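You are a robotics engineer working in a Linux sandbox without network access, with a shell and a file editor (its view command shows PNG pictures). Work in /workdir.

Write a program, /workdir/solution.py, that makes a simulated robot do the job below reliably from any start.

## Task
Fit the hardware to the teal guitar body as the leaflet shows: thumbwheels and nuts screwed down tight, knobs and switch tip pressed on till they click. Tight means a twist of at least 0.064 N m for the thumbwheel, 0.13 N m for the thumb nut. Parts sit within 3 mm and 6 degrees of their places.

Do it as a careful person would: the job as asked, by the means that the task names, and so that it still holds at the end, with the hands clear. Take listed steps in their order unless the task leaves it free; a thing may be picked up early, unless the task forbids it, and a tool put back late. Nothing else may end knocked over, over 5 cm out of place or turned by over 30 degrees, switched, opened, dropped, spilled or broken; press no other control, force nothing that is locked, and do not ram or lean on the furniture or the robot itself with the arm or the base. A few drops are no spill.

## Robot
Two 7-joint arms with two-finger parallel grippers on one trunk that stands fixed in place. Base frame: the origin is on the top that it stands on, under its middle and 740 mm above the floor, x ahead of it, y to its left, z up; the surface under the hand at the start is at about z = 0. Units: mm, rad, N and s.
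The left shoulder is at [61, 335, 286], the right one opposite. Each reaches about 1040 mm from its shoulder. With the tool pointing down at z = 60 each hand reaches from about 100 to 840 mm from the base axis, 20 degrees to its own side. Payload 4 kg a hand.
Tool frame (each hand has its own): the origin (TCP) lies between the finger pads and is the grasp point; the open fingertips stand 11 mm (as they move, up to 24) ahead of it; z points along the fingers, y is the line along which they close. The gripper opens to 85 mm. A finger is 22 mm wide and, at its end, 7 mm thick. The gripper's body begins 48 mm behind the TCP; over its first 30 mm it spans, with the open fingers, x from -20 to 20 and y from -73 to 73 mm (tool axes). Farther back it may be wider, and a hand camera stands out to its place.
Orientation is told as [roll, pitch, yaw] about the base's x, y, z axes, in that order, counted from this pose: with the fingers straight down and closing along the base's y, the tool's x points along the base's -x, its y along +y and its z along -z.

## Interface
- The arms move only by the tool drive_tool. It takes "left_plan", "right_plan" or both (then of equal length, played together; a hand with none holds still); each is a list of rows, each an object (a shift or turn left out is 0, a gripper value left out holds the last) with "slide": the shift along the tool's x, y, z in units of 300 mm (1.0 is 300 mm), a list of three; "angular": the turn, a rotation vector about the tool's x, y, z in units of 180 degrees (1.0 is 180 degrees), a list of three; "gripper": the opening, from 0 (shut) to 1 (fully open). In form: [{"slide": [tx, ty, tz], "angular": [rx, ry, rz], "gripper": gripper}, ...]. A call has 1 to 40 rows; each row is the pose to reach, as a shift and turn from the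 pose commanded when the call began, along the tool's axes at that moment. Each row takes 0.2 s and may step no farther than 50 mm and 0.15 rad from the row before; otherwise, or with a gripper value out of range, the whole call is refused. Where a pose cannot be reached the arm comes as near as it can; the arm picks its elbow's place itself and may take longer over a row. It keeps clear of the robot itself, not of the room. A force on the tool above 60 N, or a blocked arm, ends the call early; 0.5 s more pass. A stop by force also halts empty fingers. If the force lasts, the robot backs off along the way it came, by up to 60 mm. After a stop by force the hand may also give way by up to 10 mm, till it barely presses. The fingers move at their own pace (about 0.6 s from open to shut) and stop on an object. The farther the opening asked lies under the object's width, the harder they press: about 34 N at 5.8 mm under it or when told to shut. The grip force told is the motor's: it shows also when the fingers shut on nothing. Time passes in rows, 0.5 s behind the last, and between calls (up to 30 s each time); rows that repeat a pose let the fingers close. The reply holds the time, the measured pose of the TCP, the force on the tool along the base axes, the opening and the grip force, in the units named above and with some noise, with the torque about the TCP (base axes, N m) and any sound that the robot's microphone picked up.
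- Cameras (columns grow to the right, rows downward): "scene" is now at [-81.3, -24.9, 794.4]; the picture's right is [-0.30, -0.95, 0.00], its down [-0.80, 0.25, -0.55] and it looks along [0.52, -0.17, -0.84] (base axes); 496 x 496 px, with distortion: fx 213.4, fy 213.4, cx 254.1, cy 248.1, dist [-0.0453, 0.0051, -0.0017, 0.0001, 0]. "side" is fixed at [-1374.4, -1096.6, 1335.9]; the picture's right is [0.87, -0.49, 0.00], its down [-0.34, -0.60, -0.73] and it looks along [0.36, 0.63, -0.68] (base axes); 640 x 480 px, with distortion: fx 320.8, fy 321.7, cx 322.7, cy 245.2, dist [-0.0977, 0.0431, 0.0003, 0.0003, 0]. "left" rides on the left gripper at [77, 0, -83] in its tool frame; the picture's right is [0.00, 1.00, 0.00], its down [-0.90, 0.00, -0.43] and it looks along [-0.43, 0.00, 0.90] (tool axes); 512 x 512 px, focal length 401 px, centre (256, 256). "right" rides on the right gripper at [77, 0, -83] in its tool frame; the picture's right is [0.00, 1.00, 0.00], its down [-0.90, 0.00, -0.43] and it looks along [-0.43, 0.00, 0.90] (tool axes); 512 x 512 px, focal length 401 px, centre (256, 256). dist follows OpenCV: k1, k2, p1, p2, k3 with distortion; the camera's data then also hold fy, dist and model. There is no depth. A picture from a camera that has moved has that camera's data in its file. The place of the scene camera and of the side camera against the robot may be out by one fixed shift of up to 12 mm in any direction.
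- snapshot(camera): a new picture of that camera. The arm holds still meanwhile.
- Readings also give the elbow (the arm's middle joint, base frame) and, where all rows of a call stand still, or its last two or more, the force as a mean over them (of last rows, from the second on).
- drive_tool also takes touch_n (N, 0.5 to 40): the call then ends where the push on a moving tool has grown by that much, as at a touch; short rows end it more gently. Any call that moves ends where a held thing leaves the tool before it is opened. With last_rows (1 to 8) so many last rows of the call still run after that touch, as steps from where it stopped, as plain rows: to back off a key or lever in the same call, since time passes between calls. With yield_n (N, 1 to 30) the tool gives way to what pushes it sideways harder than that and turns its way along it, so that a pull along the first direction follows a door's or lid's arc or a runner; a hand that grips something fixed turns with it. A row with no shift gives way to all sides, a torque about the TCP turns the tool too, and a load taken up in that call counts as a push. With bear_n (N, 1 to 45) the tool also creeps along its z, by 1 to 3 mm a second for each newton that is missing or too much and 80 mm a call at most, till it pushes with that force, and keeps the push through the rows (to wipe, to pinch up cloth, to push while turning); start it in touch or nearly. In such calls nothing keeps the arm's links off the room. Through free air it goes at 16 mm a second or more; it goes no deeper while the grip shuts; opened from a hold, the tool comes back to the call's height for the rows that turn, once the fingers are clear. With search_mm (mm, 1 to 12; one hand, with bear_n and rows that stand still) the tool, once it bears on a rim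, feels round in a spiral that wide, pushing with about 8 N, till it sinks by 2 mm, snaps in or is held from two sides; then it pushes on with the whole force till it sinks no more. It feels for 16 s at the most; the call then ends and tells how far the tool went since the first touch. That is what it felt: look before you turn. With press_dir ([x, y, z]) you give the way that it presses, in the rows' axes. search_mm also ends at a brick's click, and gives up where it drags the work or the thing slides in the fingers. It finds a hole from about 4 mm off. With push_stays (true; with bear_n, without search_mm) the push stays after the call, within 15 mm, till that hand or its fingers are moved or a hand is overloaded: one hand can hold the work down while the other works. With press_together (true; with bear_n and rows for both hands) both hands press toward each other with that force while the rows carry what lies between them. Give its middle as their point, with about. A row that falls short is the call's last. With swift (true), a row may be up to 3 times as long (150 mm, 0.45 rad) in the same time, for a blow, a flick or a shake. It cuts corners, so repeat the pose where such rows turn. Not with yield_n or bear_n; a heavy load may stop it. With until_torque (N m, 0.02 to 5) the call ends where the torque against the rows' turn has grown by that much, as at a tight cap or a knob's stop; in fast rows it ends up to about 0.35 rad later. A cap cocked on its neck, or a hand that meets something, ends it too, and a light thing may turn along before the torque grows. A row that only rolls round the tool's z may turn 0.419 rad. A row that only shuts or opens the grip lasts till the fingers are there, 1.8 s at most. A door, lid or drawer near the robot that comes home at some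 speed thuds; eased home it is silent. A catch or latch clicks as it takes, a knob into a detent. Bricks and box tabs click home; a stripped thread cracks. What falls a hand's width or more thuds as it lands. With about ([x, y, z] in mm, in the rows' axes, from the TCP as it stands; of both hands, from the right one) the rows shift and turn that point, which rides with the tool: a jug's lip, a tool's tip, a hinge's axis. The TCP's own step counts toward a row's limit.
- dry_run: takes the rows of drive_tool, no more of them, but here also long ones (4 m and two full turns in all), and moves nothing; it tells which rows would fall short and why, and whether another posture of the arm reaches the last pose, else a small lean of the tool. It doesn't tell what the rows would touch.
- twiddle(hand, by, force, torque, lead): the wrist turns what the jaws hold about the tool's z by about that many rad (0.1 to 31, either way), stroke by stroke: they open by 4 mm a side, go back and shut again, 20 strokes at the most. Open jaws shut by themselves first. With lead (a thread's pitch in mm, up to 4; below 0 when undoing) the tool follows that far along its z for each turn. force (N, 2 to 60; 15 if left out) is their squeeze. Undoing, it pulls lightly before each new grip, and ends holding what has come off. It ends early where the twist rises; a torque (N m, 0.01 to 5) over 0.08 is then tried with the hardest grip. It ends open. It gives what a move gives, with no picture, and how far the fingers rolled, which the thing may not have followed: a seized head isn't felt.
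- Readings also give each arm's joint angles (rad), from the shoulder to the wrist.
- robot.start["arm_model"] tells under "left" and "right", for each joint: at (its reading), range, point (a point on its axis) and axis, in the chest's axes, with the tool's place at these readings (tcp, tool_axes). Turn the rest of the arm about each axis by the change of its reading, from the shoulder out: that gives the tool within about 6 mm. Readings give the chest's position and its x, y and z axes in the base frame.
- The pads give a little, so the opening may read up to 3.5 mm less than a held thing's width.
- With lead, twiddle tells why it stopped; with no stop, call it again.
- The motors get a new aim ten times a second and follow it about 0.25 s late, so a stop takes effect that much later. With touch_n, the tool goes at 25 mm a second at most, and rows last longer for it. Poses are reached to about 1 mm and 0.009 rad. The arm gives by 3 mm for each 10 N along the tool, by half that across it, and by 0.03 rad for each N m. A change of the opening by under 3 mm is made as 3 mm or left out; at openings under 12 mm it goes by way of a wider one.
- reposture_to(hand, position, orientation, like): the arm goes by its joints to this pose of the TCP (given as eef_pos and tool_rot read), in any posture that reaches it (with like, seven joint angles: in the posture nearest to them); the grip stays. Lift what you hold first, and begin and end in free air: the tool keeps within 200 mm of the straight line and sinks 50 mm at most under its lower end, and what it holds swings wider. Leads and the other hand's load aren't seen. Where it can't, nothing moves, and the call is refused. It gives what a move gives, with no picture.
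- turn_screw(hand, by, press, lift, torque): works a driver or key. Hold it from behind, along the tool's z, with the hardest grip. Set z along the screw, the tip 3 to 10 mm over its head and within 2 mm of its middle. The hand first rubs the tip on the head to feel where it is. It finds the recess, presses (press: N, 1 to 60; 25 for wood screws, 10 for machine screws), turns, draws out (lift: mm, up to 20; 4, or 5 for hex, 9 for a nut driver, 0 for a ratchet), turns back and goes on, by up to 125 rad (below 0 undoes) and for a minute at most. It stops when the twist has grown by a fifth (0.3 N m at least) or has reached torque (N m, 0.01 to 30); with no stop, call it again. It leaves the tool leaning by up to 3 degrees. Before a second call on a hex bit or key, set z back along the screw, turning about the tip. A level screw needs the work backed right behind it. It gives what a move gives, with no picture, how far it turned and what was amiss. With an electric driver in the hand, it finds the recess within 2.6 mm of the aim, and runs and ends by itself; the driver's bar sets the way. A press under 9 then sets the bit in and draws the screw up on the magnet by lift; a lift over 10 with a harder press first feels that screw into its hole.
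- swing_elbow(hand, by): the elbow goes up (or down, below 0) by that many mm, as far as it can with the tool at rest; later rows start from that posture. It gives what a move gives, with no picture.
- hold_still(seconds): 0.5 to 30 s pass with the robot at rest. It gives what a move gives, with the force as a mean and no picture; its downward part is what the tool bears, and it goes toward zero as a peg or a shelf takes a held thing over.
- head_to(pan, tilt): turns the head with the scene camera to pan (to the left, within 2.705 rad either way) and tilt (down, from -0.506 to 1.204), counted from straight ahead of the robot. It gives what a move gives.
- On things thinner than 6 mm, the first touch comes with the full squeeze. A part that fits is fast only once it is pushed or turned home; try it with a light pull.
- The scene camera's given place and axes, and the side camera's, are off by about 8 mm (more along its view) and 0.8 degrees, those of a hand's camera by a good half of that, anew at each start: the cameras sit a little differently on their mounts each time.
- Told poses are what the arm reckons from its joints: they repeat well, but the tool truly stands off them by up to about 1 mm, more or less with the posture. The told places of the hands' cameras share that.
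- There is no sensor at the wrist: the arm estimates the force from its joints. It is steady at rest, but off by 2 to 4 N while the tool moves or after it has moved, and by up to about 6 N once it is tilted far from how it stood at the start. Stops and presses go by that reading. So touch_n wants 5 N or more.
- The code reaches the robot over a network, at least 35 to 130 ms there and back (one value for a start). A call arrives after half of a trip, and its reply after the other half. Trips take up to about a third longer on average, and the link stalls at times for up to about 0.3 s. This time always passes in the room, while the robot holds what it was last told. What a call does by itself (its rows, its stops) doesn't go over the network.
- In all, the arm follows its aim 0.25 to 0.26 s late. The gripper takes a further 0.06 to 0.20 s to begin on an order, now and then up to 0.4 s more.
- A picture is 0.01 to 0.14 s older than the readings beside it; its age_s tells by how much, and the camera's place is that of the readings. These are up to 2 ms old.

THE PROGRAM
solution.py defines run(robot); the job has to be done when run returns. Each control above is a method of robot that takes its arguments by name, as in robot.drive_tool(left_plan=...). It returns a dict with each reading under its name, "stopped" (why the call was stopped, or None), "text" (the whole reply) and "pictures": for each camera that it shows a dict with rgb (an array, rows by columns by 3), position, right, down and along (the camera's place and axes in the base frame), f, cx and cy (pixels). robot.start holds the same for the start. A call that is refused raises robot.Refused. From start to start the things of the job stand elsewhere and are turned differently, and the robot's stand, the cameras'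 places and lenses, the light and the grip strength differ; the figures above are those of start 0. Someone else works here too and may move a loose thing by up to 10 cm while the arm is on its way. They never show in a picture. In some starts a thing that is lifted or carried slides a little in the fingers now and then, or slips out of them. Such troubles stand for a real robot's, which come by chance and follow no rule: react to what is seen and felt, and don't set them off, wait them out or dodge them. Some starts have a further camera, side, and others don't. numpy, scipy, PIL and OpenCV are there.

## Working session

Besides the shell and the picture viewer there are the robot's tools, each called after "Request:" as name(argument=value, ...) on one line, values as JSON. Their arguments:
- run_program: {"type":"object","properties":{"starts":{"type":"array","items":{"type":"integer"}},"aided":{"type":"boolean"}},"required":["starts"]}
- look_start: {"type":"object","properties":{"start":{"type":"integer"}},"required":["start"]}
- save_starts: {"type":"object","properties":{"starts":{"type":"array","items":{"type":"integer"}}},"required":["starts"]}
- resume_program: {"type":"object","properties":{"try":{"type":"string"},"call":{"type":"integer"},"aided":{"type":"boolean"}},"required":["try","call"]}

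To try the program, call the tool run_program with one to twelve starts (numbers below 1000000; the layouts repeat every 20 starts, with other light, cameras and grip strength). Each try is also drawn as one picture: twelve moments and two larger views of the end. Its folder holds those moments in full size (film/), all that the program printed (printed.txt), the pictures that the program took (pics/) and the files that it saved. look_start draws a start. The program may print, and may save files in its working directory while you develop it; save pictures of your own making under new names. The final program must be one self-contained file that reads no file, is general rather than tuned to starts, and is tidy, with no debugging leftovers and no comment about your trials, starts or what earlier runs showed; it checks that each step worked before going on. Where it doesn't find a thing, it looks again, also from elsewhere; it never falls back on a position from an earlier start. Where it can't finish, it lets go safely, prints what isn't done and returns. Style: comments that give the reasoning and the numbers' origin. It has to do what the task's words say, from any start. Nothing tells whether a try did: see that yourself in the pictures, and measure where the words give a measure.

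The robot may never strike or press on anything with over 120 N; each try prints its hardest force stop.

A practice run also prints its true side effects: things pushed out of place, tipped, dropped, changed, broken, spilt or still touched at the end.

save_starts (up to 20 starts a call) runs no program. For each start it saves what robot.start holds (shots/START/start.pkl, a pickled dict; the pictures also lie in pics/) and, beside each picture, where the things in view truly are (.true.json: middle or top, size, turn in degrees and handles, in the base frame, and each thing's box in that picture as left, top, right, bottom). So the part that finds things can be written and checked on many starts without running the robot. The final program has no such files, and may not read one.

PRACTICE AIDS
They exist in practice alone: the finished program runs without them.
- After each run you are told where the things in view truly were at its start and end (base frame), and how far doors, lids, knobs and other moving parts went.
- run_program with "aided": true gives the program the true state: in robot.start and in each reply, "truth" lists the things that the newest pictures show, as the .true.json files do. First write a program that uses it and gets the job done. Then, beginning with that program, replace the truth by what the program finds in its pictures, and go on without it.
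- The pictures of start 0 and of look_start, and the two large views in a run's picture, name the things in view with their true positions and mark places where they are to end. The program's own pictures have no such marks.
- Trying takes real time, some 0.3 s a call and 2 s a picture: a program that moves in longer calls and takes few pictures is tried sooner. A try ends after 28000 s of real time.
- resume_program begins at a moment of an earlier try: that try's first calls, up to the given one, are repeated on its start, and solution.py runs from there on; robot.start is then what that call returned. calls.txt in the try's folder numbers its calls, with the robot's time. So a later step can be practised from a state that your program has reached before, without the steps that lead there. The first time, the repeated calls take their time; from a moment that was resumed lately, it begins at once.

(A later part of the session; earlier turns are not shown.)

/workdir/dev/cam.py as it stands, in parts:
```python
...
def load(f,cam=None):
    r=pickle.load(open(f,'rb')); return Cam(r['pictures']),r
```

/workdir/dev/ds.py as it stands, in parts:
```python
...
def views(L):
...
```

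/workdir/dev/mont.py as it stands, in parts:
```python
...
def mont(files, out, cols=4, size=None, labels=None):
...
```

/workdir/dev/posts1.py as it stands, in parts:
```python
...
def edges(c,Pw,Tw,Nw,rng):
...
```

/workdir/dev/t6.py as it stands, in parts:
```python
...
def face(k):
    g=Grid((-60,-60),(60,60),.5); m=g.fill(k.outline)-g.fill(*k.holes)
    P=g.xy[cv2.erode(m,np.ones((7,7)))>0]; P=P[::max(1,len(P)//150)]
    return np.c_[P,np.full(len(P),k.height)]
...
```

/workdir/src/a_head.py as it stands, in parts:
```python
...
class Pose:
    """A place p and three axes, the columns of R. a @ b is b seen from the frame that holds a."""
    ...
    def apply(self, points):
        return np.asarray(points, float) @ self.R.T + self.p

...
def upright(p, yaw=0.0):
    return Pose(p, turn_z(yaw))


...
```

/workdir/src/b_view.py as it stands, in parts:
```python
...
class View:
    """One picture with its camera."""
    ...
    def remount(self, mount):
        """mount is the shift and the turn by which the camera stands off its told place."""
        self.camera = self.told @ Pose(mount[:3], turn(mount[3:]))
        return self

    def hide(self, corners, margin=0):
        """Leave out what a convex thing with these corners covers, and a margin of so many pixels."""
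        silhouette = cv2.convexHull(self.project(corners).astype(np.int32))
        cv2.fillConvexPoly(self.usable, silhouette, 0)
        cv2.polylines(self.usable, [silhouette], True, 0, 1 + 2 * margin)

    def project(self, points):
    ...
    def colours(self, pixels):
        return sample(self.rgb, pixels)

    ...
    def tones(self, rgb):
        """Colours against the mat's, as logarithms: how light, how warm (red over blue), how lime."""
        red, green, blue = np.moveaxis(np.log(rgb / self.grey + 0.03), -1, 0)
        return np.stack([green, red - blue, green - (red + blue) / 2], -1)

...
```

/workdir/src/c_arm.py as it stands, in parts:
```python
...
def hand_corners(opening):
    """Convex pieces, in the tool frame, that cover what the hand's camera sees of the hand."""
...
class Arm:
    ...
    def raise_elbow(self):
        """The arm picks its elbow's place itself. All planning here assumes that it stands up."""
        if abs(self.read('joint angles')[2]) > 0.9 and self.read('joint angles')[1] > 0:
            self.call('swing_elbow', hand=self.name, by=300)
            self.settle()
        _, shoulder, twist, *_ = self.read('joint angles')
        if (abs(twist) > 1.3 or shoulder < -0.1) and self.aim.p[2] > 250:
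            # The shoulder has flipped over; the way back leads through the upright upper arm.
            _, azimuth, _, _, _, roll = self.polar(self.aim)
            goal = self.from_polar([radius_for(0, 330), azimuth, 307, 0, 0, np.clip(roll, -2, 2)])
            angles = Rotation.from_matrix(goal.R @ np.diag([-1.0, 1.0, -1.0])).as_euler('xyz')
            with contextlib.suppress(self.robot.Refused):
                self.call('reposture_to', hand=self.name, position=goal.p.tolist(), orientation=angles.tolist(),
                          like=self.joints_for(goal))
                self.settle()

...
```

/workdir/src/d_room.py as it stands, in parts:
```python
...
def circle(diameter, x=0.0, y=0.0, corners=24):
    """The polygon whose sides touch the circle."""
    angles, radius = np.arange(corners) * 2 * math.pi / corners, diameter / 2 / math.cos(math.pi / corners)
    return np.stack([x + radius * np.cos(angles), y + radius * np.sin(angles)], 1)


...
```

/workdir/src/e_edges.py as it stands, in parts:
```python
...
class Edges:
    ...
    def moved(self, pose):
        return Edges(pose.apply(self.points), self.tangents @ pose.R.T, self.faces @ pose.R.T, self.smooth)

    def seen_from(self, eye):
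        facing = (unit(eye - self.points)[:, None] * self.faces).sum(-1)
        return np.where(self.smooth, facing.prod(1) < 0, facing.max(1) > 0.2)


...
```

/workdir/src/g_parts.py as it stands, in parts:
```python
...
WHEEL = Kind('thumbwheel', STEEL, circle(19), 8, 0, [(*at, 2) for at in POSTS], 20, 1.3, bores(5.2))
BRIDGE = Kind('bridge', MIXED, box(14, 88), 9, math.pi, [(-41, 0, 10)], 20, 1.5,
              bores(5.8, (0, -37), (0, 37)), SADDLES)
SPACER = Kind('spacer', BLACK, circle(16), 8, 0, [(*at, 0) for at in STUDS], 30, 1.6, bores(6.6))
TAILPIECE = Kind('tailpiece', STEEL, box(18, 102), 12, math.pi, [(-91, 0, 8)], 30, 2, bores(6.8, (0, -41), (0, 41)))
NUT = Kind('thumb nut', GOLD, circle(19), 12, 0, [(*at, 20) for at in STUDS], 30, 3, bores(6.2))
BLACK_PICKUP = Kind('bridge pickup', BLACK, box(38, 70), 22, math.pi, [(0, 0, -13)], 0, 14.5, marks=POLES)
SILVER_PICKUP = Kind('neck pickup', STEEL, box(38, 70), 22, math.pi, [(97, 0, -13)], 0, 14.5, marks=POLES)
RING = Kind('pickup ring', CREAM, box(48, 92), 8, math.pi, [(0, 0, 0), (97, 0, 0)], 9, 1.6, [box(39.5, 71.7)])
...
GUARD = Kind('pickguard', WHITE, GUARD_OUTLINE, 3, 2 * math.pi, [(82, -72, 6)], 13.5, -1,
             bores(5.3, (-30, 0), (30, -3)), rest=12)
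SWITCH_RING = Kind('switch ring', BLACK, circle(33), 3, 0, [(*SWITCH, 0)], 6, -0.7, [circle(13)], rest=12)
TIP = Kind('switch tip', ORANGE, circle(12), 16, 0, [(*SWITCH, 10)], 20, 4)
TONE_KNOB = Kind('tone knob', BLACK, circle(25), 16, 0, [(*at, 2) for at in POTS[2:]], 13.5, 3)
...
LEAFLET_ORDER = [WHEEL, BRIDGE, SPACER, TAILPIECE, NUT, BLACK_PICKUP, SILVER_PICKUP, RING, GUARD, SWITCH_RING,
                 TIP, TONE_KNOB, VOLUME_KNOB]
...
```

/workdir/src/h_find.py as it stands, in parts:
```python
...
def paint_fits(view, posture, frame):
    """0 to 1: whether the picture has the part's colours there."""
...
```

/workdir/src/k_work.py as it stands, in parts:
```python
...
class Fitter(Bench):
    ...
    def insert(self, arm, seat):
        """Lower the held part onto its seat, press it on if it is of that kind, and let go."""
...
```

```bash
cd /workdir; f(){ grep -v 'joints allow' runs/$1/log.txt | grep -v ' found ' | cut -c1-200; }; f 012_start13 | sed -n '/---/,$p'; echo ======;  f 012_start8 | sed -n '/---/,$p'
```

```text
   214 #33 --- bridge pickup [  0.   0. -13.]
   214 #33 move bridge pickup right cost 2.14 w 38 lean -0.45 from [ 144.92 -444.36   11.  ] to [ 349.71 -186.79   32.64]
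   257 #35 loose bridge pickup at [ 145.19 -442.52   10.65] off [ 0.26  1.85 -0.35] 0.0 match [0.67 0.74] paint 1.0
   264 #35 down -0.35 [ 0.34 -0.34 -0.35] lift 1.5
   267 #35 shut 38.1 of 38 moved [ 0.34 -0.34 -0.35] lift 1.6
   281 #37 held bridge pickup [-1.01  0.04  0.51] [ 0.02 -0.13  0.3 ] [0.79] | free [-1.21  0.05  0.79] [ 0.08 -0.65  0.32] [0.79]
   281 #37 body off [-1.13 -1.71  0.38] 0.12 match [0.77 0.75] points 1156
   290 #37 above [-0.05 -0.25 14.99] 0.29 depth wanted 13.0
   293 #37 lowered [-0.05  0.25 13.19] depth 1.0 force [ 0.1 -1.3  2.7] lift 2.2
   299 #37 searched [-3.45  0.65  6.99] depth 7.57 force [-0.4 -2.   2. ]
   299 #37 eased depth 7.57 lift 1.5
   310 #39 body off [-0.27  0.04 -0.12] -0.03 match [0.73 0.77] points 965
   310 #39 seat bridge pickup off [-0.35  1.14 -0.04] tilt 1.1 yaw -0.7 match [0.45 0.43]
   310 #39 --- neck pickup [ 97.   0. -13.]
   310 #39 move neck pickup right cost 0.23 w 38 lean 0.0 from [ 326.43 -629.87   13.  ] to [ 348.22 -285.46   32.91]
   323 #41 loose neck pickup at [ 325.9  -628.37   11.69] off [-0.53  1.5  -1.31] -0.01 match [0.7  0.73] paint 1.0
   331 #41 down -0.56 [-0.   -0.03 -0.56] lift 0.5
   334 #41 shut 38.1 of 38 moved [-0.   -0.03 -0.46] lift 0.6
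   347 #43 held neck pickup [-0.34  0.39  1.75] [-0.02 -0.12 -0.82] [0.52] | free [-1.68  0.53  4.02] [-0.   -1.5   0.16] [0.71]
   347 #43 body off [ 0.24  0.26 -0.15] 0.11 match [0.91 0.76] points 370
   357 #43 above [ 0.43 -0.03 15.37] 0.52 depth wanted 13.0
   360 #43 lowered [-0.57  0.07 10.27] depth 3.94 force [-0.5 -0.1  1.9] lift 2.5
   360 #43 eased depth 3.94 lift 2.5
   370 #45 body off [-0.39 -0.01 -0.39] -0.02 match [0.88 0.79] points 412
   370 #45 seat neck pickup off [-0.09 -0.72  1.93] tilt 1.8 yaw -0.5 match [0.71 0.42]
   370 #45 --- neck pickup [ 97.   0. -13.]
   370 #45 move neck pickup right cost 0.24 w 38 lean 0.0 from [ 348.45 -285.32   45.29] to [ 348.08 -285.21   32.37]
   379 #47 loose neck pickup at [ 348.58 -285.33   46.33] off [ 0.14 -0.01  1.04] 0.01 match [0.68 0.41] paint 1.0
   386 #47 down -0.21 [ 0.22 -0.07 -0.21] lift 0.5
   388 #47 shut 38.1 of 38 moved [ 0.12  0.03 -0.01] lift 0.1
   400 #49 held neck pickup [0.15 0.27 0.32] [-0.    0.04 -0.22] [0.32] | free [-1.31  0.14 -1.52] [0.03 9.58 0.21] [0.76]
   400 #49 body off [ 0.37 -0.14  0.46] -0.02 match [0.92 0.78] points 394
   411 #51 held neck pickup [0.18 0.04 0.34] [ 0.05  0.   -0.09] [0.67] | free [0.19 0.25 0.13] [ 0.03 -2.59 -0.21] [0.71]
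   411 #51 body off [ 0.    0.04 -0.02] 0.03 match [0.88 0.66] points 514
   420 #51 above [ 0.13 -0.05 11.18] 0.19 depth wanted 9.0
   424 #51 lowered [-0.07  0.25  6.68] depth 2.34 force [ 0.8 -0.4  2.7] lift 2.5
   424 #51 eased depth 2.34 lift 2.5
   439 #53 body off [-0.14  0.11 -0.01] 0.06 match [0.83 0.74] points 605
   439 #53 seat neck pickup off [0.13 1.7  0.87] tilt 1.9 yaw -0.8 match [0.66 0.41]
   439 #53 --- pickup ring [0. 0. 0.]
   439 #53 move pickup ring right cost 2.3 w 48 lean -0.3 from [  92.63 -573.26    4.  ] to [ 348.14 -188.2    45.79]
   453 #55 loose pickup ring at [  92.05 -572.26    3.78] off [-0.57  1.   -0.22] 0.0 match [0.88 0.89] paint 1.0
   461 #55 down -0.03 [-0.49 -0.72 -0.03] lift 1.5
   463 #55 shut 48.0 of 48 moved [-0.39 -0.72 -0.03] lift 1.5
   480 #57 held pickup ring [-0.38  0.16  0.36] [-0.   -0.21  0.41] [0.88] | free [-0.57  0.11  0.64] [-0.03 -0.38  0.38] [0.88]
   480 #57 body off [ 0.35 -0.31  0.07] -0.09 match [0.7 0.4] points 762
   490 #57 above [ 0.61  0.03 11.37] 0.4 depth wanted 9.0
   495 #57 lowered [-0.09  0.23  6.67] depth 3.53 force [ 0.  -1.3  1.7] lift -0.5
   495 #57 eased depth 3.53 lift -0.5
   506 #59 body off [-0.05  0.03  0.03] -0.03 match [0.72 0.7 ] points 817
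   506 #59 seat pickup ring off [-0.75  1.02  5.06] tilt 1.0 yaw -0.5 match [0.91 0.91]
   506 #59 --- pickup ring [0. 0. 0.]
   506 #59 move pickup ring right cost 2.48 w 48 lean 0.0 from [ 349.4  -187.72   54.96] to [ 348.45 -188.48   45.9 ]
   538 #61 loose pickup ring at [ 349.51 -187.67   55.03] off [0.11 0.05 0.07] 0.0 match [0.93 0.92] paint 1.0
   547 #61 down -0.48 [-0.81  0.07 -0.48] lift 2.3
   550 #61 shut 48.0 of 48 moved [-0.91 -0.03 -0.38] lift 2.4
   560 #63 held pickup ring [-0.17  0.05  0.48] [0.06 0.04 0.39] [0.91] | free [-0.19  0.04  0.5 ] [0.07 0.04 0.41] [0.91]
   560 #63 body off [ 0.06  0.1  -0.28] 0.09 match [0.74 0.72] points 536
   570 #63 above [ 0.46  0.34 11.32] 0.22 depth wanted 9.0
   574 #63 lowered [-0.34 -0.06  9.72] depth 0.48 force [ 0.  -1.   2.2] lift 0.6
   584 #63 searched [-2.54 -1.66  0.02] depth 10.17 force [ 0.4 -0.7  2. ]
   584 #63 eased depth 10.17 lift 0.4
   596 #65 body off [-0.1   0.07  0.07] -0.07 match [0.75 0.74] points 626
   596 #65 seat pickup ring off [ 1.49 -0.57  0.3 ] tilt 0.5 yaw -0.2 match [0.93 0.89]
   596 #65 --- pickup ring [97.  0.  0.]
   596 #65 move pickup ring right cost 1.1 w 10.2 lean 0.0 from [ 549.66 -699.08    4.  ] to [ 372.   -494.79    2.  ]
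   609 #67 loose pickup ring at [ 548.62 -699.73    2.92] off [-1.03 -0.65 -1.08] 0.0 match [0.94 0.86] paint 1.0
   617 #67 down -0.71 [-0.37  0.03 -0.71] lift 0.7
   619 #67 shut 10.5 of 10.2 moved [-0.37  0.13 -0.81] lift 0.6
   626 #68 held pickup ring [ 0.27  0.08 -0.12] [-0.14 -0.09  0.37] [0.83] | free [-3.23 -0.44  6.35] [-0.03  0.01  0.31] [0.9]
   634 #68 put down 0.27 0.4
   636 #68 --- pickup ring [97.  0.  0.]
   636 #68 move pickup ring right cost 1.77 w 48 lean 0.0 from [ 371.95 -494.43    6.  ] to [ 348.41 -285.31   45.69]
   649 #70 loose pickup ring at [ 375.71 -494.01    5.7 ] off [ 3.77  0.42 -0.3 ] 0.0 match [0.94 0.93] paint 1.0
   657 #70 down 0.05 [-0.11 -0.19  0.05] lift 0.8
   660 #70 shut 48.0 of 48 moved [ 0.09 -0.29  0.05] lift 1.6
   673 #72 held pickup ring [-0.21  0.06  0.27] [ 0.01 -0.11  0.21] [0.89] | free [-0.27  0.06  0.37] [ 0.   -0.22  0.21] [0.89]
   673 #72 body off [-0.46  0.09 -0.88] 0.08 match [0.78 0.59] points 379
   682 #72 above [ 0.28  0.24 11.33] 0.26 depth wanted 9.0
   686 #72 lowered [ 0.68 -0.06 11.63] depth -1.43 force [ 0.9 -0.3  2. ] lift 1.0
   690 #72 searched [ 0.58 -0.66  1.73] depth 8.47 force [ 1.6 -0.9  0.5]
   690 #72 eased depth 8.47 lift -0.5
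   701 #74 body off [0.15 0.18 0.33] -0.06 match [0.85 0.76] points 494
   701 #74 seat pickup ring off [-0.7   0.97  0.88] tilt 0.4 yaw -0.3 match [0.89 0.89]
======
   239 #33 --- pickguard [ 82. -72.   6.]
   239 #33 move pickguard right cost 1.47 w 45.4 lean -0.15 from [ 520.61 -395.48   13.5 ] to [ 278.76 -170.2    51.46]
   290 #35 loose pickguard at [ 520.06 -396.35   14.28] off [-0.55 -0.87  0.78] -0.0 match [0.9  0.84] paint 1.0
   299 #35 down -0.05 [-0.59 -0.27 -0.05] lift 2.5
   302 #35 shut 45.7 of 45.4 moved [-0.39 -0.57  0.15] lift 1.9
   317 #37 held pickguard [-0.    0.04 -0.36] [ 0.17  0.06 -0.97] [0.91] | free [ 0.05  0.03 -0.49] [ 0.2   0.25 -1.01] [0.91]
   317 #37 body off [-1.97  0.51  0.49] 0.0 match [0.95 0.87] points 199
   327 #37 above [0.5  0.03 8.79] 0.29 depth wanted 7.5
   330 #37 lowered [ 0.5  -0.07  0.89] depth 7.8 force [-1.3  0.3  2.2] lift 0.5
   330 #37 eased depth 7.8 lift 0.5
   342 #39 body off [ 0.09 -0.16 -0.14] 0.04 match [0.98 0.95] points 131
   342 #39 seat pickguard off [-0.26  0.59 -0.24] tilt 0.1 yaw 0.4 match [0.94 0.93]
   342 #39 --- switch ring [152.  84.   0.]
   342 #39 move switch ring right cost 1.87 w 33.28 lean 0.0 from [ 565.35 -484.83   13.5 ] to [ 433.08 -239.4    45.8 ]
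   357 #41 loose switch ring at [ 564.33 -485.27   13.75] off [-1.02 -0.44  0.25] 0.0 match [0.8  0.79] paint 1.0
   367 #41 down 0.27 [0.37 0.47 0.27] lift 1.6
   370 #41 shut 32.8 of 33.28 moved [0.37 0.47 0.27] lift 1.7
   386 #43 held switch ring [-0.01 -0.17  0.48] [-0.02 -0.01  0.  ] [0.83] | free [-1.06 -0.19  2.07] [-0.02 -1.62  0.  ] [0.85]
   386 #43 body off [-0.66 -0.1  -1.02] 0.03 match [0.87 0.43] points 262
   397 #43 above [ 0.47 -0.24  5.29] 0.33 depth wanted 3.8
   400 #43 lowered [-0.53  0.36  0.19] depth 3.61 force [ 3.5 -0.9  1.8] lift 1.1
   400 #43 eased depth 3.61 lift 1.1
   412 #45 body off [-0.   -0.19  0.11] -0.07 match [0.98 0.63] points 84
   412 #45 seat switch ring off [ 0.41  0.18 -0.08] tilt 0.4 yaw 0.0 match [0.89 0.85]
   412 #45 --- switch tip [152.  84.  10.]
   425 #47 loose switch tip at [352.5  223.17   7.99] off [-1.69 -1.53 -0.06] -0.03 match [0.68 0.77] paint 1.0
   425 #47 end True 55.63 57.65 [241.61 254.69]
   425 #47 --- switch tip [152.  84.  10.]
   425 #47 move switch tip left cost 0.9 w 12.1 lean 0.0 from [352.5  223.17   8.05] to [512.   275.95   8.05]
   480 #49 loose switch tip at [354.37 223.33   8.08] off [1.87 0.17 0.03] 0.02 match [0.89 0.83] paint 0.0
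   554 #60        swing_elbow {'hand': 'left', 'by': 300} -> None | left hand out of reach, approached as far as the arm can: row 1
   587 #63        swing_elbow {'hand': 'right', 'by': 300} -> None | right hand out of reach, approached as far as the arm can: row 1
   633 #70 TROUBLE no switch tip is to be seen on the bench
   640 #70 --- switch tip [152.  84.  10.]
   746 #86 TROUBLE no switch tip is to be seen on the bench
   752 #86 --- switch tip [152.  84.  10.]
   861 #102 TROUBLE no switch tip is to be seen on the bench
   867 #102 --- switch tip [152.  84.  10.]
   953 #115        swing_elbow {'hand': 'left', 'by': 300} -> None | left hand out of reach, approached as far as the arm can: row 1
   962 #116        swing_elbow {'hand': 'left', 'by': 300} -> None | left hand out of reach, approached as far as the arm can: row 1
   975 #118 --- switch tip [152.  84.  10.]
   986 #118    no view
   986 #118 TROUBLE the right arm has no free way to [-81. -83.  59.]
   992 #118 --- switch tip [152.  84.  10.]
   992 #118    no view
   992 #118 TROUBLE the right arm has no free way to [-81. -83.  60.]
   996 #118 --- switch tip [152.  84.  10.]
   997 #118    no view
   997 #118 TROUBLE the right arm has no free way to [-81. -83.  60.]
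   997 #118 GAVE UP the right arm has no free way to [-81. -83.  60.]
```

```bash
cd /workdir; f(){ grep -v 'joints allow' runs/$1/log.txt | grep -v ' found ' | cut -c1-200; }; f 012_start9 | sed -n '/---/,$p'; ls runs/012_start8 runs/012_start8/pics | head -30; cat dev/mont.py dev/ds.py
```

```text
   221 #33 --- tone knob [-113. -106.    2.]
   221 #33 move tone knob left cost 0.42 w 25.22 lean 0.0 from [586.37 313.21   8.  ] to [242.74 123.83  48.22]
   258 #35 loose tone knob at [586.48 314.63   6.13] off [ 0.11  1.41 -1.87] -0.0 match [0.83 0.74] paint 1.0
   267 #35 down -0.33 [-0.18  0.57 -0.33] lift -1.6
   269 #35 shut 24.8 of 25.22 moved [-0.18  0.57 -0.33] lift -1.6
   285 #37 held tone knob [-0.63  0.27  0.74] [-0.   -0.03  0.  ] [0.77] | free [-1.84  0.25  1.98] [0.   2.43 0.  ] [0.87]
   285 #37 body off [ 0.25  0.37 -0.34] 0.1 match [0.7  0.65] points 756
   295 #37 above [ 0.01 -0.15 13.87] 0.15 depth wanted 11.5
   299 #37 lowered [-0.09 -0.65  8.17] depth 4.54 force [-1.9 -0.3  0.1] lift 2.1
   302 #37 pressed 20 depth 5.72 False
   306 #37 pressed 27 depth 10.13 False
   309 #37 eased depth 11.02 lift 0.4
   319 #39 body off [-0.07 -0.13 -0.02] -0.04 match [0.68 0.66] points 619
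   319 #39 seat tone knob off [ 1.4  -0.24 -0.65] tilt 2.0 yaw -0.0 match [0.49 0.6 ]
   319 #39 --- tone knob [-113. -106.    2.]
   330 #41 body off [-0.07  0.08  0.2 ] 0.03 match [0.67 0.64] points 635
   330 #41 seat tone knob off [ 1.   -0.28 -1.46] tilt 2.5 yaw -0.0 match [0.44 0.68]
   340 #41 pressed home [-0.54  0.16 -1.59] True
   358 #43 body off [ 0.12 -0.06 -0.12] 0.03 match [0.7  0.64] points 619
   358 #43 seat tone knob off [-1.28  0.06 -2.41] tilt 3.7 yaw 0.0 match [0.87 0.8 ]
   358 #43 --- tone knob [-113. -106.    2.]
   367 #45 body off [-0.02 -0.09  0.08] -0.06 match [0.67 0.64] points 617
   367 #45 seat tone knob off [-1.14  0.09 -2.48] tilt 2.3 yaw -0.0 match [0.85 0.81]
   377 #45 pressed home [-0.55 -0.49 -0.53] False
   389 #47 body off [-0.23 -0.03 -0.23] 0.13 match [0.67 0.63] points 619
   389 #47 seat tone knob off [-1.02  0.37 -2.2 ] tilt 3.5 yaw 0.0 match [0.77 0.79]
   389 #47 --- tone knob [-113. -106.    2.]
   398 #49 body off [0.16 0.1  0.12] -0.05 match [0.69 0.63] points 617
   398 #49 seat tone knob off [-0.8   0.37 -1.97] tilt 2.7 yaw 0.0 match [0.78 0.78]
   408 #49 pressed home [-0.28 -0.16 -0.64] False
   427 #51 body off [ 0.03 -0.03 -0.16] 0.02 match [0.64 0.64] points 619
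   427 #51 seat tone knob off [-1.05  0.46 -2.12] tilt 3.7 yaw 0.1 match [0.83 0.8 ]
   427 #51 --- tone knob [-113. -106.    2.]
   437 #53 body off [-0.01 -0.03  0.12] -0.03 match [0.68 0.62] points 617
   437 #53 seat tone knob off [-0.84  0.35 -1.83] tilt 3.1 yaw 0.0 match [0.82 0.78]
   448 #53 pressed home [ 0.3  -0.3  -0.94] False
   463 #55 body off [ 0.02  0.07 -0.09] 0.06 match [0.67 0.65] points 622
   463 #55 seat tone knob off [ 0.    0.4  -1.39] tilt 1.5 yaw 0.0 match [0.84 0.75]
   463 #55 --- tone knob [-148.  -68.    2.]
   463 #55 move tone knob right cost 0.55 w 25.22 lean 0.0 from [106.88 211.23   8.  ] to [280.84 159.16  47.79]
   484 #56    dry run refused
   484 #56    dry run refused
   484 #56    dry run refused
   484 #56    dry run refused
   484 #56    dry run refused
   484 #56    dry run refused
   484 #56    dry run refused
   484 #56    dry run refused
   484 #56    dry run refused
   484 #56    dry run refused
   484 #56    dry run refused
   484 #56    dry run refused
   484 #56    dry run refused
   484 #56    dry run refused
   484 #56    dry run refused
   484 #56    dry run refused
   484 #56    dry run refused
   484 #56    dry run refused
   484 #56    dry run refused
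   484 #56    dry run refused
   484 #56    dry run refused
   484 #56    dry run refused
   484 #56    dry run refused
   484 #56    dry run refused
   484 #56    dry run refused
   484 #56    dry run refused
   484 #56    dry run refused
   484 #56    dry run refused
   484 #56    dry run refused
   484 #56    dry run refused
   484 #56    dry run refused
   484 #56 TROUBLE the right arm has no free way to [107. 211.  64.]
   493 #56 --- tone knob [-148.  -68.    2.]
   493 #56 move tone knob right cost 0.3 w 25.22 lean 0.0 from [106.88 211.23   8.  ] to [280.84 159.16  47.79]
   504 #58 loose tone knob at [107.05 212.9    6.56] off [ 0.18  1.68 -1.44] -0.0 match [0.89 0.78] paint 1.0
   513 #58 down 0.64 [ 0.55 -0.3   0.64] lift 0.4
   515 #58 shut 24.8 of 25.22 moved [ 0.55 -0.    0.34] lift 1.4
   526 #60 held tone knob [-0.99  0.73 -0.38] [ 0.02 -0.    0.  ] [0.68] | free [-2.67  0.48  1.1 ] [0.01 3.65 0.  ] [0.88]
   526 #60 body off [0.15 0.28 0.15] -0.16 match [0.72 0.65] points 652
   535 #60 above [-0.14 -0.23 13.94] 0.1 depth wanted 11.5
   538 #60 lowered [-0.24  0.17  8.44] depth 4.26 force [1.2 1.4 3. ] lift 1.7
   542 #60 pressed 20 depth 5.48 False
   546 #60 pressed 27 depth 10.3 False
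   554 #60 eased depth 11.08 lift 4.5
   566 #62 body off [-0.18  0.06 -0.06] 0.15 match [0.74 0.61] points 536
   566 #62 seat tone knob off [ 2.08  1.2  -0.7 ] tilt 1.1 yaw -0.0 match [0.44 0.51]
   566 #62 --- tone knob [-148.  -68.    2.]
   574 #64 body off [0.16 0.4  0.42] -0.04 match [0.71 0.57] points 508
   574 #64 seat tone knob off [ 1.64  0.99 -2.18] tilt 0.9 yaw 0.0 match [0.43 0.52]
   591 #64 pressed home [ 2.63  7.   10.18] False
   612 #66 body off [ 0.17 -0.18 -0.25] -0.04 match [0.71 0.71] points 392
   612 #66 seat tone knob off [-0.08  0.51 -1.83] tilt 0.7 yaw 0.0 match [0.08 0.01]
   630 #67 --- tone knob [-148.  -68.    2.]
   641 #69 loose tone knob at [284.44 175.48  57.12] off [-0.08  1.29 -1.54] -0.02 match [0.57 0.67] paint 1.0
   641 #69 end False 5.36 17.08 [257.09 248.29]
   641 #69 --- tone knob [-148.  -68.    2.]
   641 #69 move tone knob left cost 1.03 w 25.22 lean -0.15 from [284.44 175.48  57.12] to [476.   350.76  14.61]
   681 #71 loose tone knob at [284.54 175.33  57.4 ] off [ 0.09 -0.14  0.28] -0.01 match [0.67 0.69] paint 1.0
   690 #71 down 0.02 [-0.07 -0.09  0.02] lift 0.1
   692 #71 shut 24.8 of 25.22 moved [-0.07 -0.09  0.02] lift 0.1
   702 #72 held tone knob [-0.56  0.23 -0.58] [-0.    0.01 -0.  ] [0.51] | free [-4.48  0.24  2.86] [ 0.   -2.67 -0.  ] [0.85]
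   709 #72 put down -0.21 -1.1
   712 #72 --- tone knob [-148.  -68.    2.]
   712 #72 move tone knob right cost 1.87 w 25.22 lean 0.96 from [468.38 351.14  14.61] to [468.   350.76   2.  ]
   738 #74 loose tone knob at [471.93 350.3   11.01] off [ 3.55 -0.84 -3.6 ] -0.01 match [0.   0.54] paint 1.0
   748 #75 --- tone knob [-148.  -68.    2.]
   783 #80 TROUBLE no hand has room to take a tone knob
   789 #80 --- tone knob [-148.  -68.    2.]
   810 #85 TROUBLE no hand has room to take a tone knob
   815 #85 --- tone knob [-148.  -68.    2.]
   838 #90 TROUBLE no hand has room to take a tone knob
   844 #90 --- tone knob [-148.  -68.    2.]
   865 #95 TROUBLE no hand has room to take a tone knob
   872 #95 --- tone knob [-148.  -68.    2.]
   895 #100 TROUBLE no hand has room to take a tone knob
   895 #100 GAVE UP no hand has room to take a tone knob
   906 #100 --- volume knob [-13. -98.   2.]
   906 #100 move volume knob left cost 0.51 w 25.22 lean 0.0 from [551.28 360.62   8.  ] to [251.25  24.7   48.05]
   920 #102 loose volume knob at [551.24 361.55   6.89] off [-0.04  0.93 -1.11] 0.0 match [0.88 0.8 ] paint 1.0
   931 #102 down -0.09 [ 0.46  0.15 -0.09] lift -0.7
   933 #102 shut 24.8 of 25.22 moved [ 0.46  0.15 -0.09] lift -0.8
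   948 #104 held volume knob [-0.17  0.25  0.64] [ 0.01 -0.07  0.  ] [0.78] | free [-0.64  0.21  1.22] [-0.   -1.42  0.  ] [0.82]
   948 #104 body off [-0.43 -0.34 -0.13] -0.11 match [0.71 0.79] points 791
   956 #104 above [ 0.36  0.45 13.33] 0.26 depth wanted 11.5
   960 #104 lowered [-0.24  0.45  0.93] depth 11.77 force [-1.8  2.3  2.4] lift 3.6
   962 #104 pressed 20 depth 13.17 True
   966 #104 eased depth 13.17 lift 2.5
   977 #106 body off [-0.15 -0.33  0.1 ] 0.0 match [0.7  0.76] points 666
   977 #106 seat volume knob off [ 0.21  0.08 -0.57] tilt 0.8 yaw 0.0 match [0.9  0.85]
   977 #106 --- volume knob [ -63. -116.    2.]
   977 #106 move volume knob left cost 0.25 w 25.22 lean 0.0 from [511.96 416.84  10.  ] to [232.73  74.04  48.02]
   992 #108 loose volume knob at [512.55 418.19   9.48] off [ 0.59  1.35 -0.52] 0.0 match [0.88 0.8 ] paint 1.0
  1000 #108 down -0.08 [ 0.15  0.21 -0.08] lift -0.4
  1002 #108 shut 24.8 of 25.22 moved [ 0.15  0.21 -0.18] lift -0.5
  1015 #110 held volume knob [-0.25  0.42  0.97] [ 0.02 -0.07  0.  ] [0.8] | free [-0.91  0.4   1.75] [ 0.   -1.34  0.  ] [0.85]
  1015 #110 body off [ 0.08  0.07 -0.45] 0.04 match [0.69 0.72] points 663
  1024 #110 above [-0.29  0.54 13.73] 0.33 depth wanted 11.5
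  1027 #110 lowered [-0.49 -0.36  9.83] depth 2.88 force [-0.3 -1.  -0.7] lift -0.9
  1030 #110 pressed 20 depth 12.87 True
  1032 #110 eased depth 12.87 lift 3.0
  1044 #112 body off [ 0.09 -0.35  0.17] 0.14 match [0.59 0.74] points 526
  1044 #112 seat volume knob off [-0.3   0.07 -1.11] tilt 0.2 yaw 0.0 match [0.92 0.9 ]
runs/012_start8:
calls.txt
film
film.png
fits.pkl
log.txt
pics
printed.txt
solution.py
state.pkl
views.pkl

runs/012_start8/pics:
000_left.json
000_left.png
000_right.json
000_right.png
000_scene.json
000_scene.png
000_side.json
000_side.png
015_left.json
015_left.png
021_left.json
021_left.png
027_left.json
027_left.png
033_left.json
033_left.png
039_left.json
import sys, cv2, numpy as np
def mont(files, out, cols=4, size=None, labels=None):
    ims=[cv2.imread(f) if isinstance(f,str) else f for f in files]
    if size: ims=[cv2.resize(i,(size,int(size*i.shape[0]/i.shape[1])),interpolation=cv2.INTER_AREA if size<i.shape[1] else cv2.INTER_CUBIC) for i in ims]
    h=max(i.shape[0] for i in ims); w=max(i.shape[1] for i in ims)
    rows=(len(ims)+cols-1)//cols
    M=np.zeros((rows*h,cols*w,3),np.uint8)
    for k,i in enumerate(ims):
        i=i.copy()
        if labels: cv2.putText(i,str(labels[k]),(3,14),0,0.45,(0,255,255),1)
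        M[k//cols*h:k//cols*h+i.shape[0],k%cols*w:k%cols*w+i.shape[1]]=i
    cv2.imwrite(out,M)
if __name__=='__main__':
    import os
    mont(sys.argv[4:],sys.argv[1],int(sys.argv[2]),int(sys.argv[3]) or None,[os.path.basename(f) for f in sys.argv[4:]])
import pickle,glob,sys,time,numpy as np
sys.path.insert(0,'/workdir/dev')
exec(''.join(open(f).read() for f in sorted(glob.glob('/workdir/src/*.py'))))
cv2.setNumThreads(1)
np.set_printoptions(suppress=True,linewidth=200,precision=2)
def dataset(L):
    f=f'/workdir/runs/011_start{L}/data.pkl' if L in (8,10) or L>=12 else f'/workdir/runs/010_start{L}/data.pkl'
    return pickle.load(open(f,'rb'))
TRUTH=pickle.load(open('/workdir/dev/truth.pkl','rb'))
NAME={'guitar bridge':'bridge','tailpiece spacer':'spacer'}
C=pickle.load(open('/workdir/dev/cal.pkl','rb'))
def mkview(x,m,w=85):
    v=View(x['pic']).remount(m)
    for c in hand_corners(w): v.hide(Pose(x['p'],x['R']).apply(c))
    return v
def views(L):
    d=dataset(L); out=[]
    for a in ('left','right'):
        if (L,a) in C:
            m,p,y=C[L,a]
            V=[mkview(x,m) for x in d['data'] if x['tag']=='survey' and x['arm']==a]
            g=mat_colour(V,upright(p,y))
            for v in V: v.grey=g
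            out+=V
    return out
def log(*a): print(*a)
def log_call(*a): pass
log_view=log_fit=log_state=log_call
```

```bash
cd /workdir; cat > dev/rv.py <<'E'
"""Views of a run: R=load('012_start9'); R[n] is a View."""
from ds import *
import json,os
from mont import mont
def stream(f):
    out=[]
    if not os.path.exists(f): return out
    with open(f,'rb') as h:
        while True:
            try: out.append(pickle.load(h))
            except EOFError: return out
class Run:
    def __init__(s,name):
        s.d=glob.glob('/workdir/runs/'+name+'*')[0] if not os.path.isdir('/workdir/runs/'+name) else '/workdir/runs/'+name
        s.meta={m['n']:m for m in stream(s.d+'/views.pkl')}
        s.fits=stream(s.d+'/fits.pkl')
        s.state=pickle.load(open(s.d+'/state.pkl','rb')) if os.path.exists(s.d+'/state.pkl') else None
        s.files=[(f,json.load(open(f[:-3]+'json'))) for f in sorted(glob.glob(s.d+'/pics/*.png'),key=lambda f:int(os.path.basename(f).split('_')[0])) if ('left' in f or 'right' in f) and not os.path.basename(f).startswith('000_')]
    def file(s,n):
        m=s.meta[n]
        if n<=len(s.files) and np.linalg.norm(np.array(s.files[n-1][1]['position'])-m['told'][0])<0.3: return s.files[n-1][0]
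        c=[(np.linalg.norm(np.array(j['position'])-m['told'][0])+0.001*abs(k+1-n),f) for k,(f,j) in enumerate(s.files)]
        d,f=min(c); assert d<1,('no picture',n); return f
    def __getitem__(s,n):
        m=s.meta[n]; p,R=m['told']
        v=View(dict(rgb=cv2.imread(s.file(n))[...,::-1],position=p,right=R[:,0],down=R[:,1],along=R[:,2],f=m['focal'][0],fy=m['focal'][1],cx=m['centre'][0],cy=m['centre'][1]))
        k=int(m['arm']=='right')
        v.remount(m['mount'] if np.any(m['mount']) or not s.state else s.state['mounts'][k]); v.grey=m['grey'] if m['grey'] is not None or not s.state else s.state['greys'][k]
        v.tool=Pose(*m['tool']); v.n=n; v.meta=m
        for c in hand_corners(m['w']): v.hide(v.tool.apply(c))
        return v
KINDS={k.name:k for k in LEAFLET_ORDER}
def crop(v,at,half=60,zoom=4,edges=(),gamma=1.0):
    c=v.project(np.array(at,float)); x0,y0=int(c[0])-half,int(c[1])-half
    im=(255*(v.rgb[...,::-1]/255)**gamma).astype(np.uint8)
    M=np.array([[zoom,0,-x0*zoom+(zoom-1)/2],[0,zoom,-y0*zoom+(zoom-1)/2]],float)
    im=cv2.warpAffine(im,M,(2*half*zoom,)*2,flags=cv2.INTER_CUBIC)
    for e,col in zip(edges,[(0,0,255),(0,255,0),(255,0,255)]):
        for p in v.project(e.points[e.seen_from(v.camera.p)]):
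            q=M@[p[0],p[1],1]; cv2.circle(im,(int(round(q[0])),int(round(q[1]))),1,col,-1)
    cv2.putText(im,'#%d'%v.n,(3,14),0,0.5,(0,255,255),1)
    return im
E
cat > /tmp/a.py <<'E'
import sys; sys.path.insert(0,'/workdir/dev')
from rv import *
R=Run('012_start9'); ims=[]
k=TONE_KNOB
for ns,p,Rm in R.fits:
    if ns[-1] in (39,43,62,106):
        for n in ns: ims.append(crop(R[n],Pose(p,Rm).apply([0,0,8]),60,3,[k.edges.moved(Pose(p,Rm))],0.6))
for n in (37,60,104,110):
    v=R[n]; h=v.tool@Pose(*v.meta['held']); ims.append(crop(v,h.apply([0,0,8]),60,3,[k.edges.moved(h)],0.6))
mont(ims,'/tmp/m.png',4)
E
python /tmp/a.py
```

```text
(no output)
```

View /tmp/m.png

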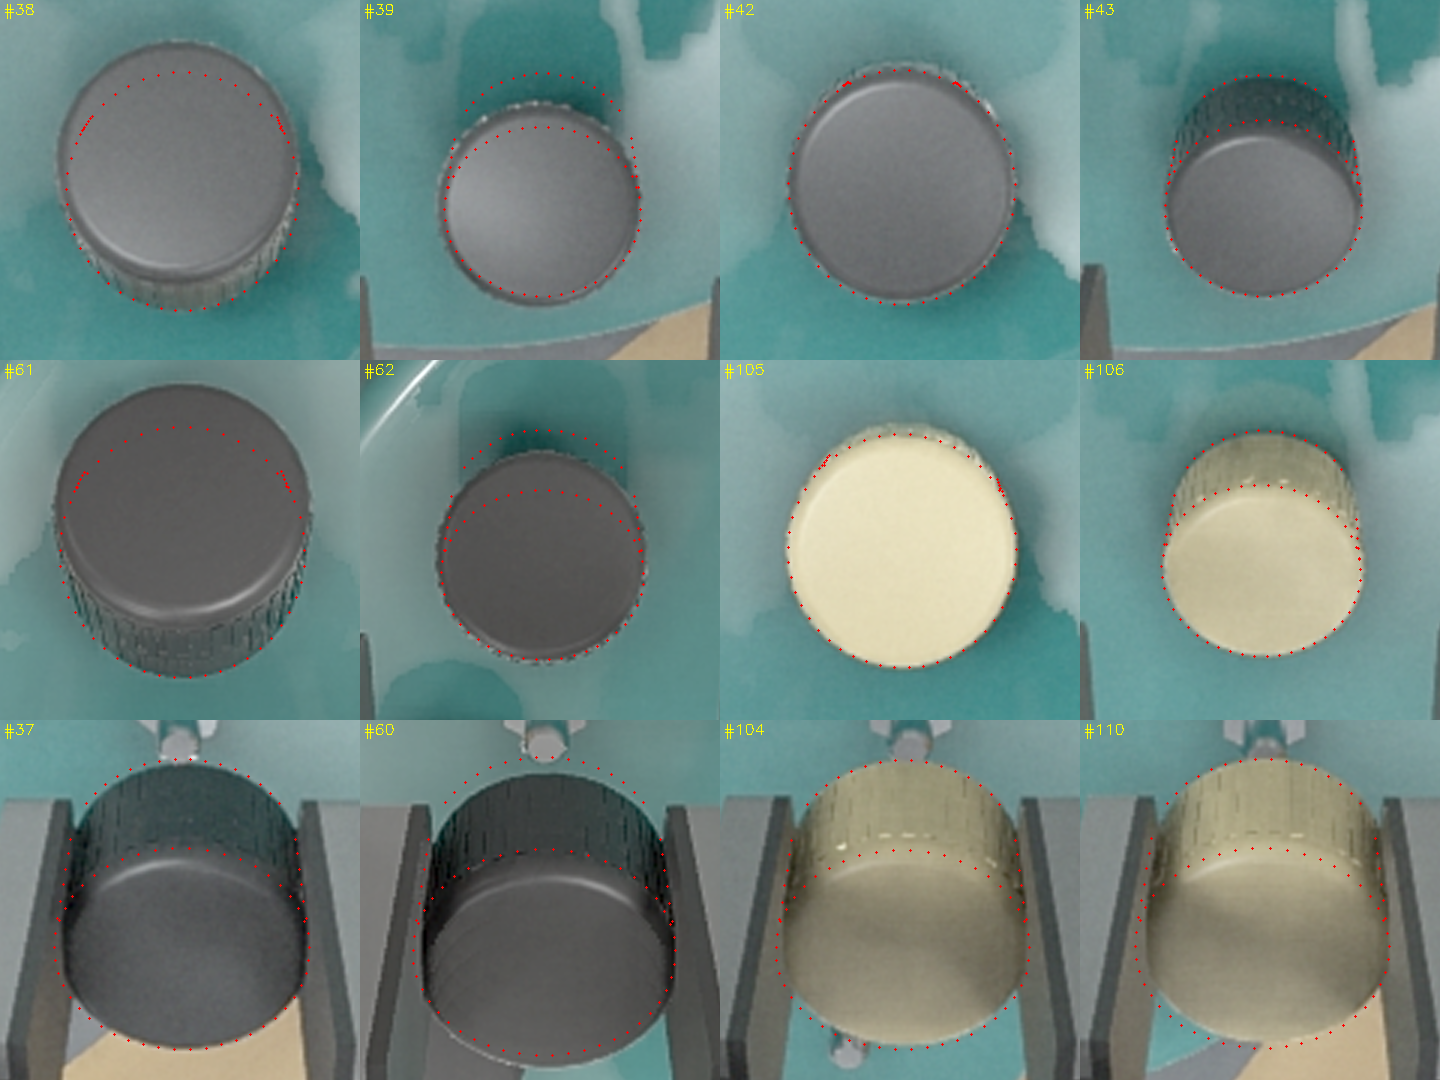

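```bash
cd /workdir; for d in runs/012_*; do echo $d $(wc -l < $d/calls.txt) $(ls $d/pics/*.png | wc -l) $(tail -1 $d/calls.txt | cut -c1-60); stat -c '%y %n' $d/solution.py $d/log.txt $d/state.pkl $d/film.png | cut -c12-19,36-; done; stat -c '%y' solution.py; head -30 runs/012_start5/calls.txt | cut -c1-160; cat runs/012_start5/printed.txt
```

```text
runs/012_start13 586 78 586 706.5 s drive_tool
11:31:40 runs/012_start13/solution.py
11:52:33 runs/012_start13/log.txt
11:38:01 runs/012_start13/state.pkl
00:00:00 runs/012_start13/film.png
runs/012_start2 591 75 591 1078.5 s drive_tool
11:31:39 runs/012_start2/solution.py
12:01:35 runs/012_start2/log.txt
11:38:01 runs/012_start2/state.pkl
00:00:00 runs/012_start2/film.png
runs/012_start5 471 65 471 988.9 s drive_tool
11:32:09 runs/012_start5/solution.py
11:57:47 runs/012_start5/log.txt
11:38:09 runs/012_start5/state.pkl
00:00:00 runs/012_start5/film.png
runs/012_start8 714 122 714 997.1 s drive_tool
11:31:40 runs/012_start8/solution.py
11:56:02 runs/012_start8/log.txt
11:38:08 runs/012_start8/state.pkl
00:00:00 runs/012_start8/film.png
runs/012_start9 890 116 890 1051.9 s drive_tool
11:31:38 runs/012_start9/solution.py
12:03:00 runs/012_start9/log.txt
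11:37:39 runs/012_start9/state.pkl
00:00:00 runs/012_start9/film.png
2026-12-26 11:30:02.588182180 +0000
1 0.4 s dry_run
2 6.2 s drive_tool
3 9.7 s drive_tool
4 9.8 s dry_run
5 15.9 s drive_tool
6 17.1 s hold_still
7 18.2 s hold_still
8 18.4 s snapshot
9 18.7 s dry_run
10 21.5 s drive_tool
11 22.7 s hold_still
12 23.9 s hold_still
13 24.0 s snapshot
14 24.2 s dry_run
15 26.6 s drive_tool
16 27.8 s hold_still
17 28.9 s hold_still
18 29.1 s snapshot
19 29.3 s dry_run
20 32.9 s drive_tool
21 34.1 s hold_still
22 34.2 s snapshot
23 34.4 s dry_run
24 38.1 s drive_tool
25 39.2 s hold_still
26 40.4 s hold_still
27 40.5 s snapshot
28 41.8 s swing_elbow
29 42.9 s hold_still
30 43.1 s dry_run
Not done: spacer, spacer, tailpiece, thumb nut, thumb nut, bridge pickup, neck pickup, pickup ring, pickup ring, pickguard, switch ring, switch tip, tone knob, tone knob, volume knob, volume knob.
```

```bash
cd /workdir; cat > /tmp/a.py <<'E'
import sys; sys.path.insert(0,'/workdir/dev')
from rv import *
R=Run('012_start8'); ims=[]
for n in (46,47,48,49):
    ims.append(crop(R[n],[353,223,8],50,4,[],0.7))
mont(ims,'/tmp/m.png',4)
v=R[49]
for n in (46,47,48,49):
    v=R[n]; print(v.tones(v.colours(v.project(np.array([[353.5,223,10.]])))), v.colours(v.project(np.array([[353.5,223,10.]]))),v.grey)
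E
python /tmp/a.py
```

```text
[[0.34 1.48 0.18]] [[174.92  99.    36.31]] [72.12 72.35 68.41]
[[0.74 0.89 0.03]] [[225.23 149.11  86.61]] [72.12 72.35 68.41]
[[0.62 1.17 0.12]] [[249.58 154.56  71.56]] [84.98 84.31 79.94]
[[0.26 1.3  0.12]] [[183.67 106.59  45.26]] [84.98 84.31 79.94]
```

View /tmp/m.png

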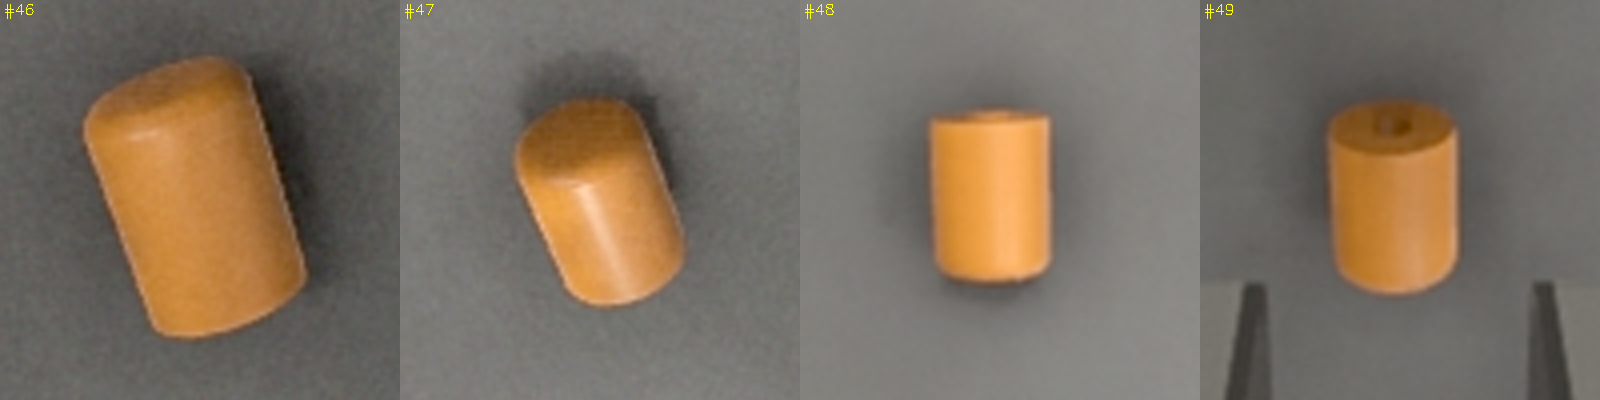

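```bash
cd /workdir; cat > /tmp/a.py <<'E'
import sys; sys.path.insert(0,'/workdir/dev')
from rv import *
R=Run('012_start8')
for n in (46,47,48,49):
    v=R[n]
    for yaw in (0,1,2):
        f=upright([354.37,223.33,2],yaw)
        c=v.colours(v.project(f.apply(TIP.lying.face))); print(n,len(c),np.median(c,0),v.tones(np.median(c,0)),paint_fits(v,TIP.lying,f))
print(TIP.lying.face[:5], TIP.radius)
print([ (k,p) for k,p,_ in R.state['parts'] if 'tip' in k])
E
python /tmp/a.py; grep -n 'tip' runs/012_start8/log.txt | head -20; cat runs/012_start8/printed.txt
```

```text
46 87 [170.16  97.38  36.48] [0.32 1.44 0.17] 0.9998389328044024
46 87 [166.61  94.67  33.2 ] [0.29 1.51 0.2 ] 0.6130638225168253
46 87 [155.72  87.82  34.76] [0.22 1.4  0.14] 1.0
47 87 [209.12 122.85  50.98] [0.55 1.33 0.14] 1.0
47 87 [206.64 121.66  50.73] [0.54 1.32 0.14] 1.0
47 87 [177.53 102.4   43.71] [0.37 1.31 0.11] 1.0
48 87 [232.58 133.12  56.68] [0.48 1.32 0.12] 1.0
48 87 [222.81 127.87  50.64] [0.44 1.39 0.15] 1.0
48 87 [227.67 130.56  48.38] [0.46 1.45 0.19] 0.8661735265834568
49 87 [171.84  96.49  39.71] [0.16 1.36 0.12] 1.0
49 87 [159.49  86.19  35.88] [0.05 1.38 0.1 ] 1.0
49 87 [166.22  89.04  28.91] [0.08 1.62 0.21] 0.40327435919394033
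[[-7.   -5.    6.05]
 [-7.   -1.5   6.05]
 [-7.    2.    6.05]
 [-6.5  -5.    6.05]
 [-6.5  -1.5   6.05]] 6.0517737634809174
[('switch tip', array([360.57, 219.86,   8.05]))]
58:   239 #33 found switch tip [354.2  224.69   8.05] 2.49 lies [np.float64(0.83)]
127:   412 #45 --- switch tip [152.  84.  10.]
131:   425 #47 loose switch tip at [352.5  223.17   7.99] off [-1.69 -1.53 -0.06] -0.03 match [0.68 0.77] paint 1.0
133:   425 #47 --- switch tip [152.  84.  10.]
134:   425 #47 move switch tip left cost 0.9 w 12.1 lean 0.0 from [352.5  223.17   8.05] to [512.   275.95   8.05]
140:   480 #49 loose switch tip at [354.37 223.33   8.08] off [1.87 0.17 0.03] 0.02 match [0.89 0.83] paint 0.0
167:   633 #70 TROUBLE no switch tip is to be seen on the bench
168:   640 #70 --- switch tip [152.  84.  10.]
186:   746 #86 TROUBLE no switch tip is to be seen on the bench
187:   752 #86 --- switch tip [152.  84.  10.]
205:   861 #102 TROUBLE no switch tip is to be seen on the bench
206:   867 #102 --- switch tip [152.  84.  10.]
226:   975 #118 found switch tip [-81.06 -83.44   6.05] 1.41 lies [np.float64(0.57)]
227:   975 #118 --- switch tip [152.  84.  10.]
232:   992 #118 --- switch tip [152.  84.  10.]
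236:   996 #118 --- switch tip [152.  84.  10.]
The switch tip is not at [353. 223.]; looking for it.
Trying again: no switch tip is to be seen on the bench.
Trying again: no switch tip is to be seen on the bench.
Trying again: no switch tip is to be seen on the bench.
Trying again: the right arm has no free way to [-81. -83.  59.].
Trying again: the right arm has no free way to [-81. -83.  60.].
Trying again: the right arm has no free way to [-81. -83.  60.].
gave up the right arm has no free way to [-81. -83.  60.]
Not done: thumbwheel, thumbwheel, bridge, spacer, spacer, tailpiece, thumb nut, thumb nut, bridge pickup, neck pickup, pickup ring, pickup ring, switch tip, tone knob, tone knob, volume knob, volume knob.
Not done: thumbwheel, thumbwheel, bridge, spacer, spacer, tailpiece, thumb nut, thumb nut, bridge pickup, neck pickup, pickup ring, pickup ring, switch tip, tone knob, tone knob, volume knob, volume knob.
```

```bash
cd /workdir; cat > /tmp/a.py <<'E'
import sys; sys.path.insert(0,'/workdir/dev')
from rv import *
ims=[]
for run,ns in (('012_start5',(45,61)),('012_start2',(45,51,61)),('012_start13',(39,53,65)),('012_start8',(39,45))):
    R=Run(run)
    for fn,p,Rm in R.fits:
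        if fn[-1] in ns:
            kind={('5',45):WHEEL,('5',61):BRIDGE,('2',45):SPACER,('2',51):TAILPIECE,('2',61):NUT,('13',39):BLACK_PICKUP,('13',53):SILVER_PICKUP,('13',65):RING,('8',39):GUARD,('8',45):SWITCH_RING}[run[9:],fn[-1]]
            big=kind.radius>20
            for n in fn: ims.append(crop(R[n],Pose(p,Rm).apply([0,0,kind.height/2]),180 if big else 60,1 if big else 3,[kind.edges.moved(Pose(p,Rm))],0.7))
mont(ims[:12],'/tmp/m.png',4); mont(ims[12:],'/tmp/m2.png',4)
E
python /tmp/a.py; grep -B3 -A3 -m2 'dry run refused' runs/012_start9/log.txt | cut -c1-250
```

```text
   472 #55        drive_tool {} -> None | left joints allow a turn about the tool's z of: [3.84, -3.316]
   481 #55        drive_tool {} -> None | right joints allow a turn about the tool's z of: [2.967, -4.363]
   482 #55        drive_tool {} -> None | right joints allow a turn about the tool's z of: [2.967, -4.363]
   484 #56    dry run refused
   484 #56    dry run refused
   484 #56    dry run refused
   484 #56    dry run refused
   484 #56    dry run refused
```

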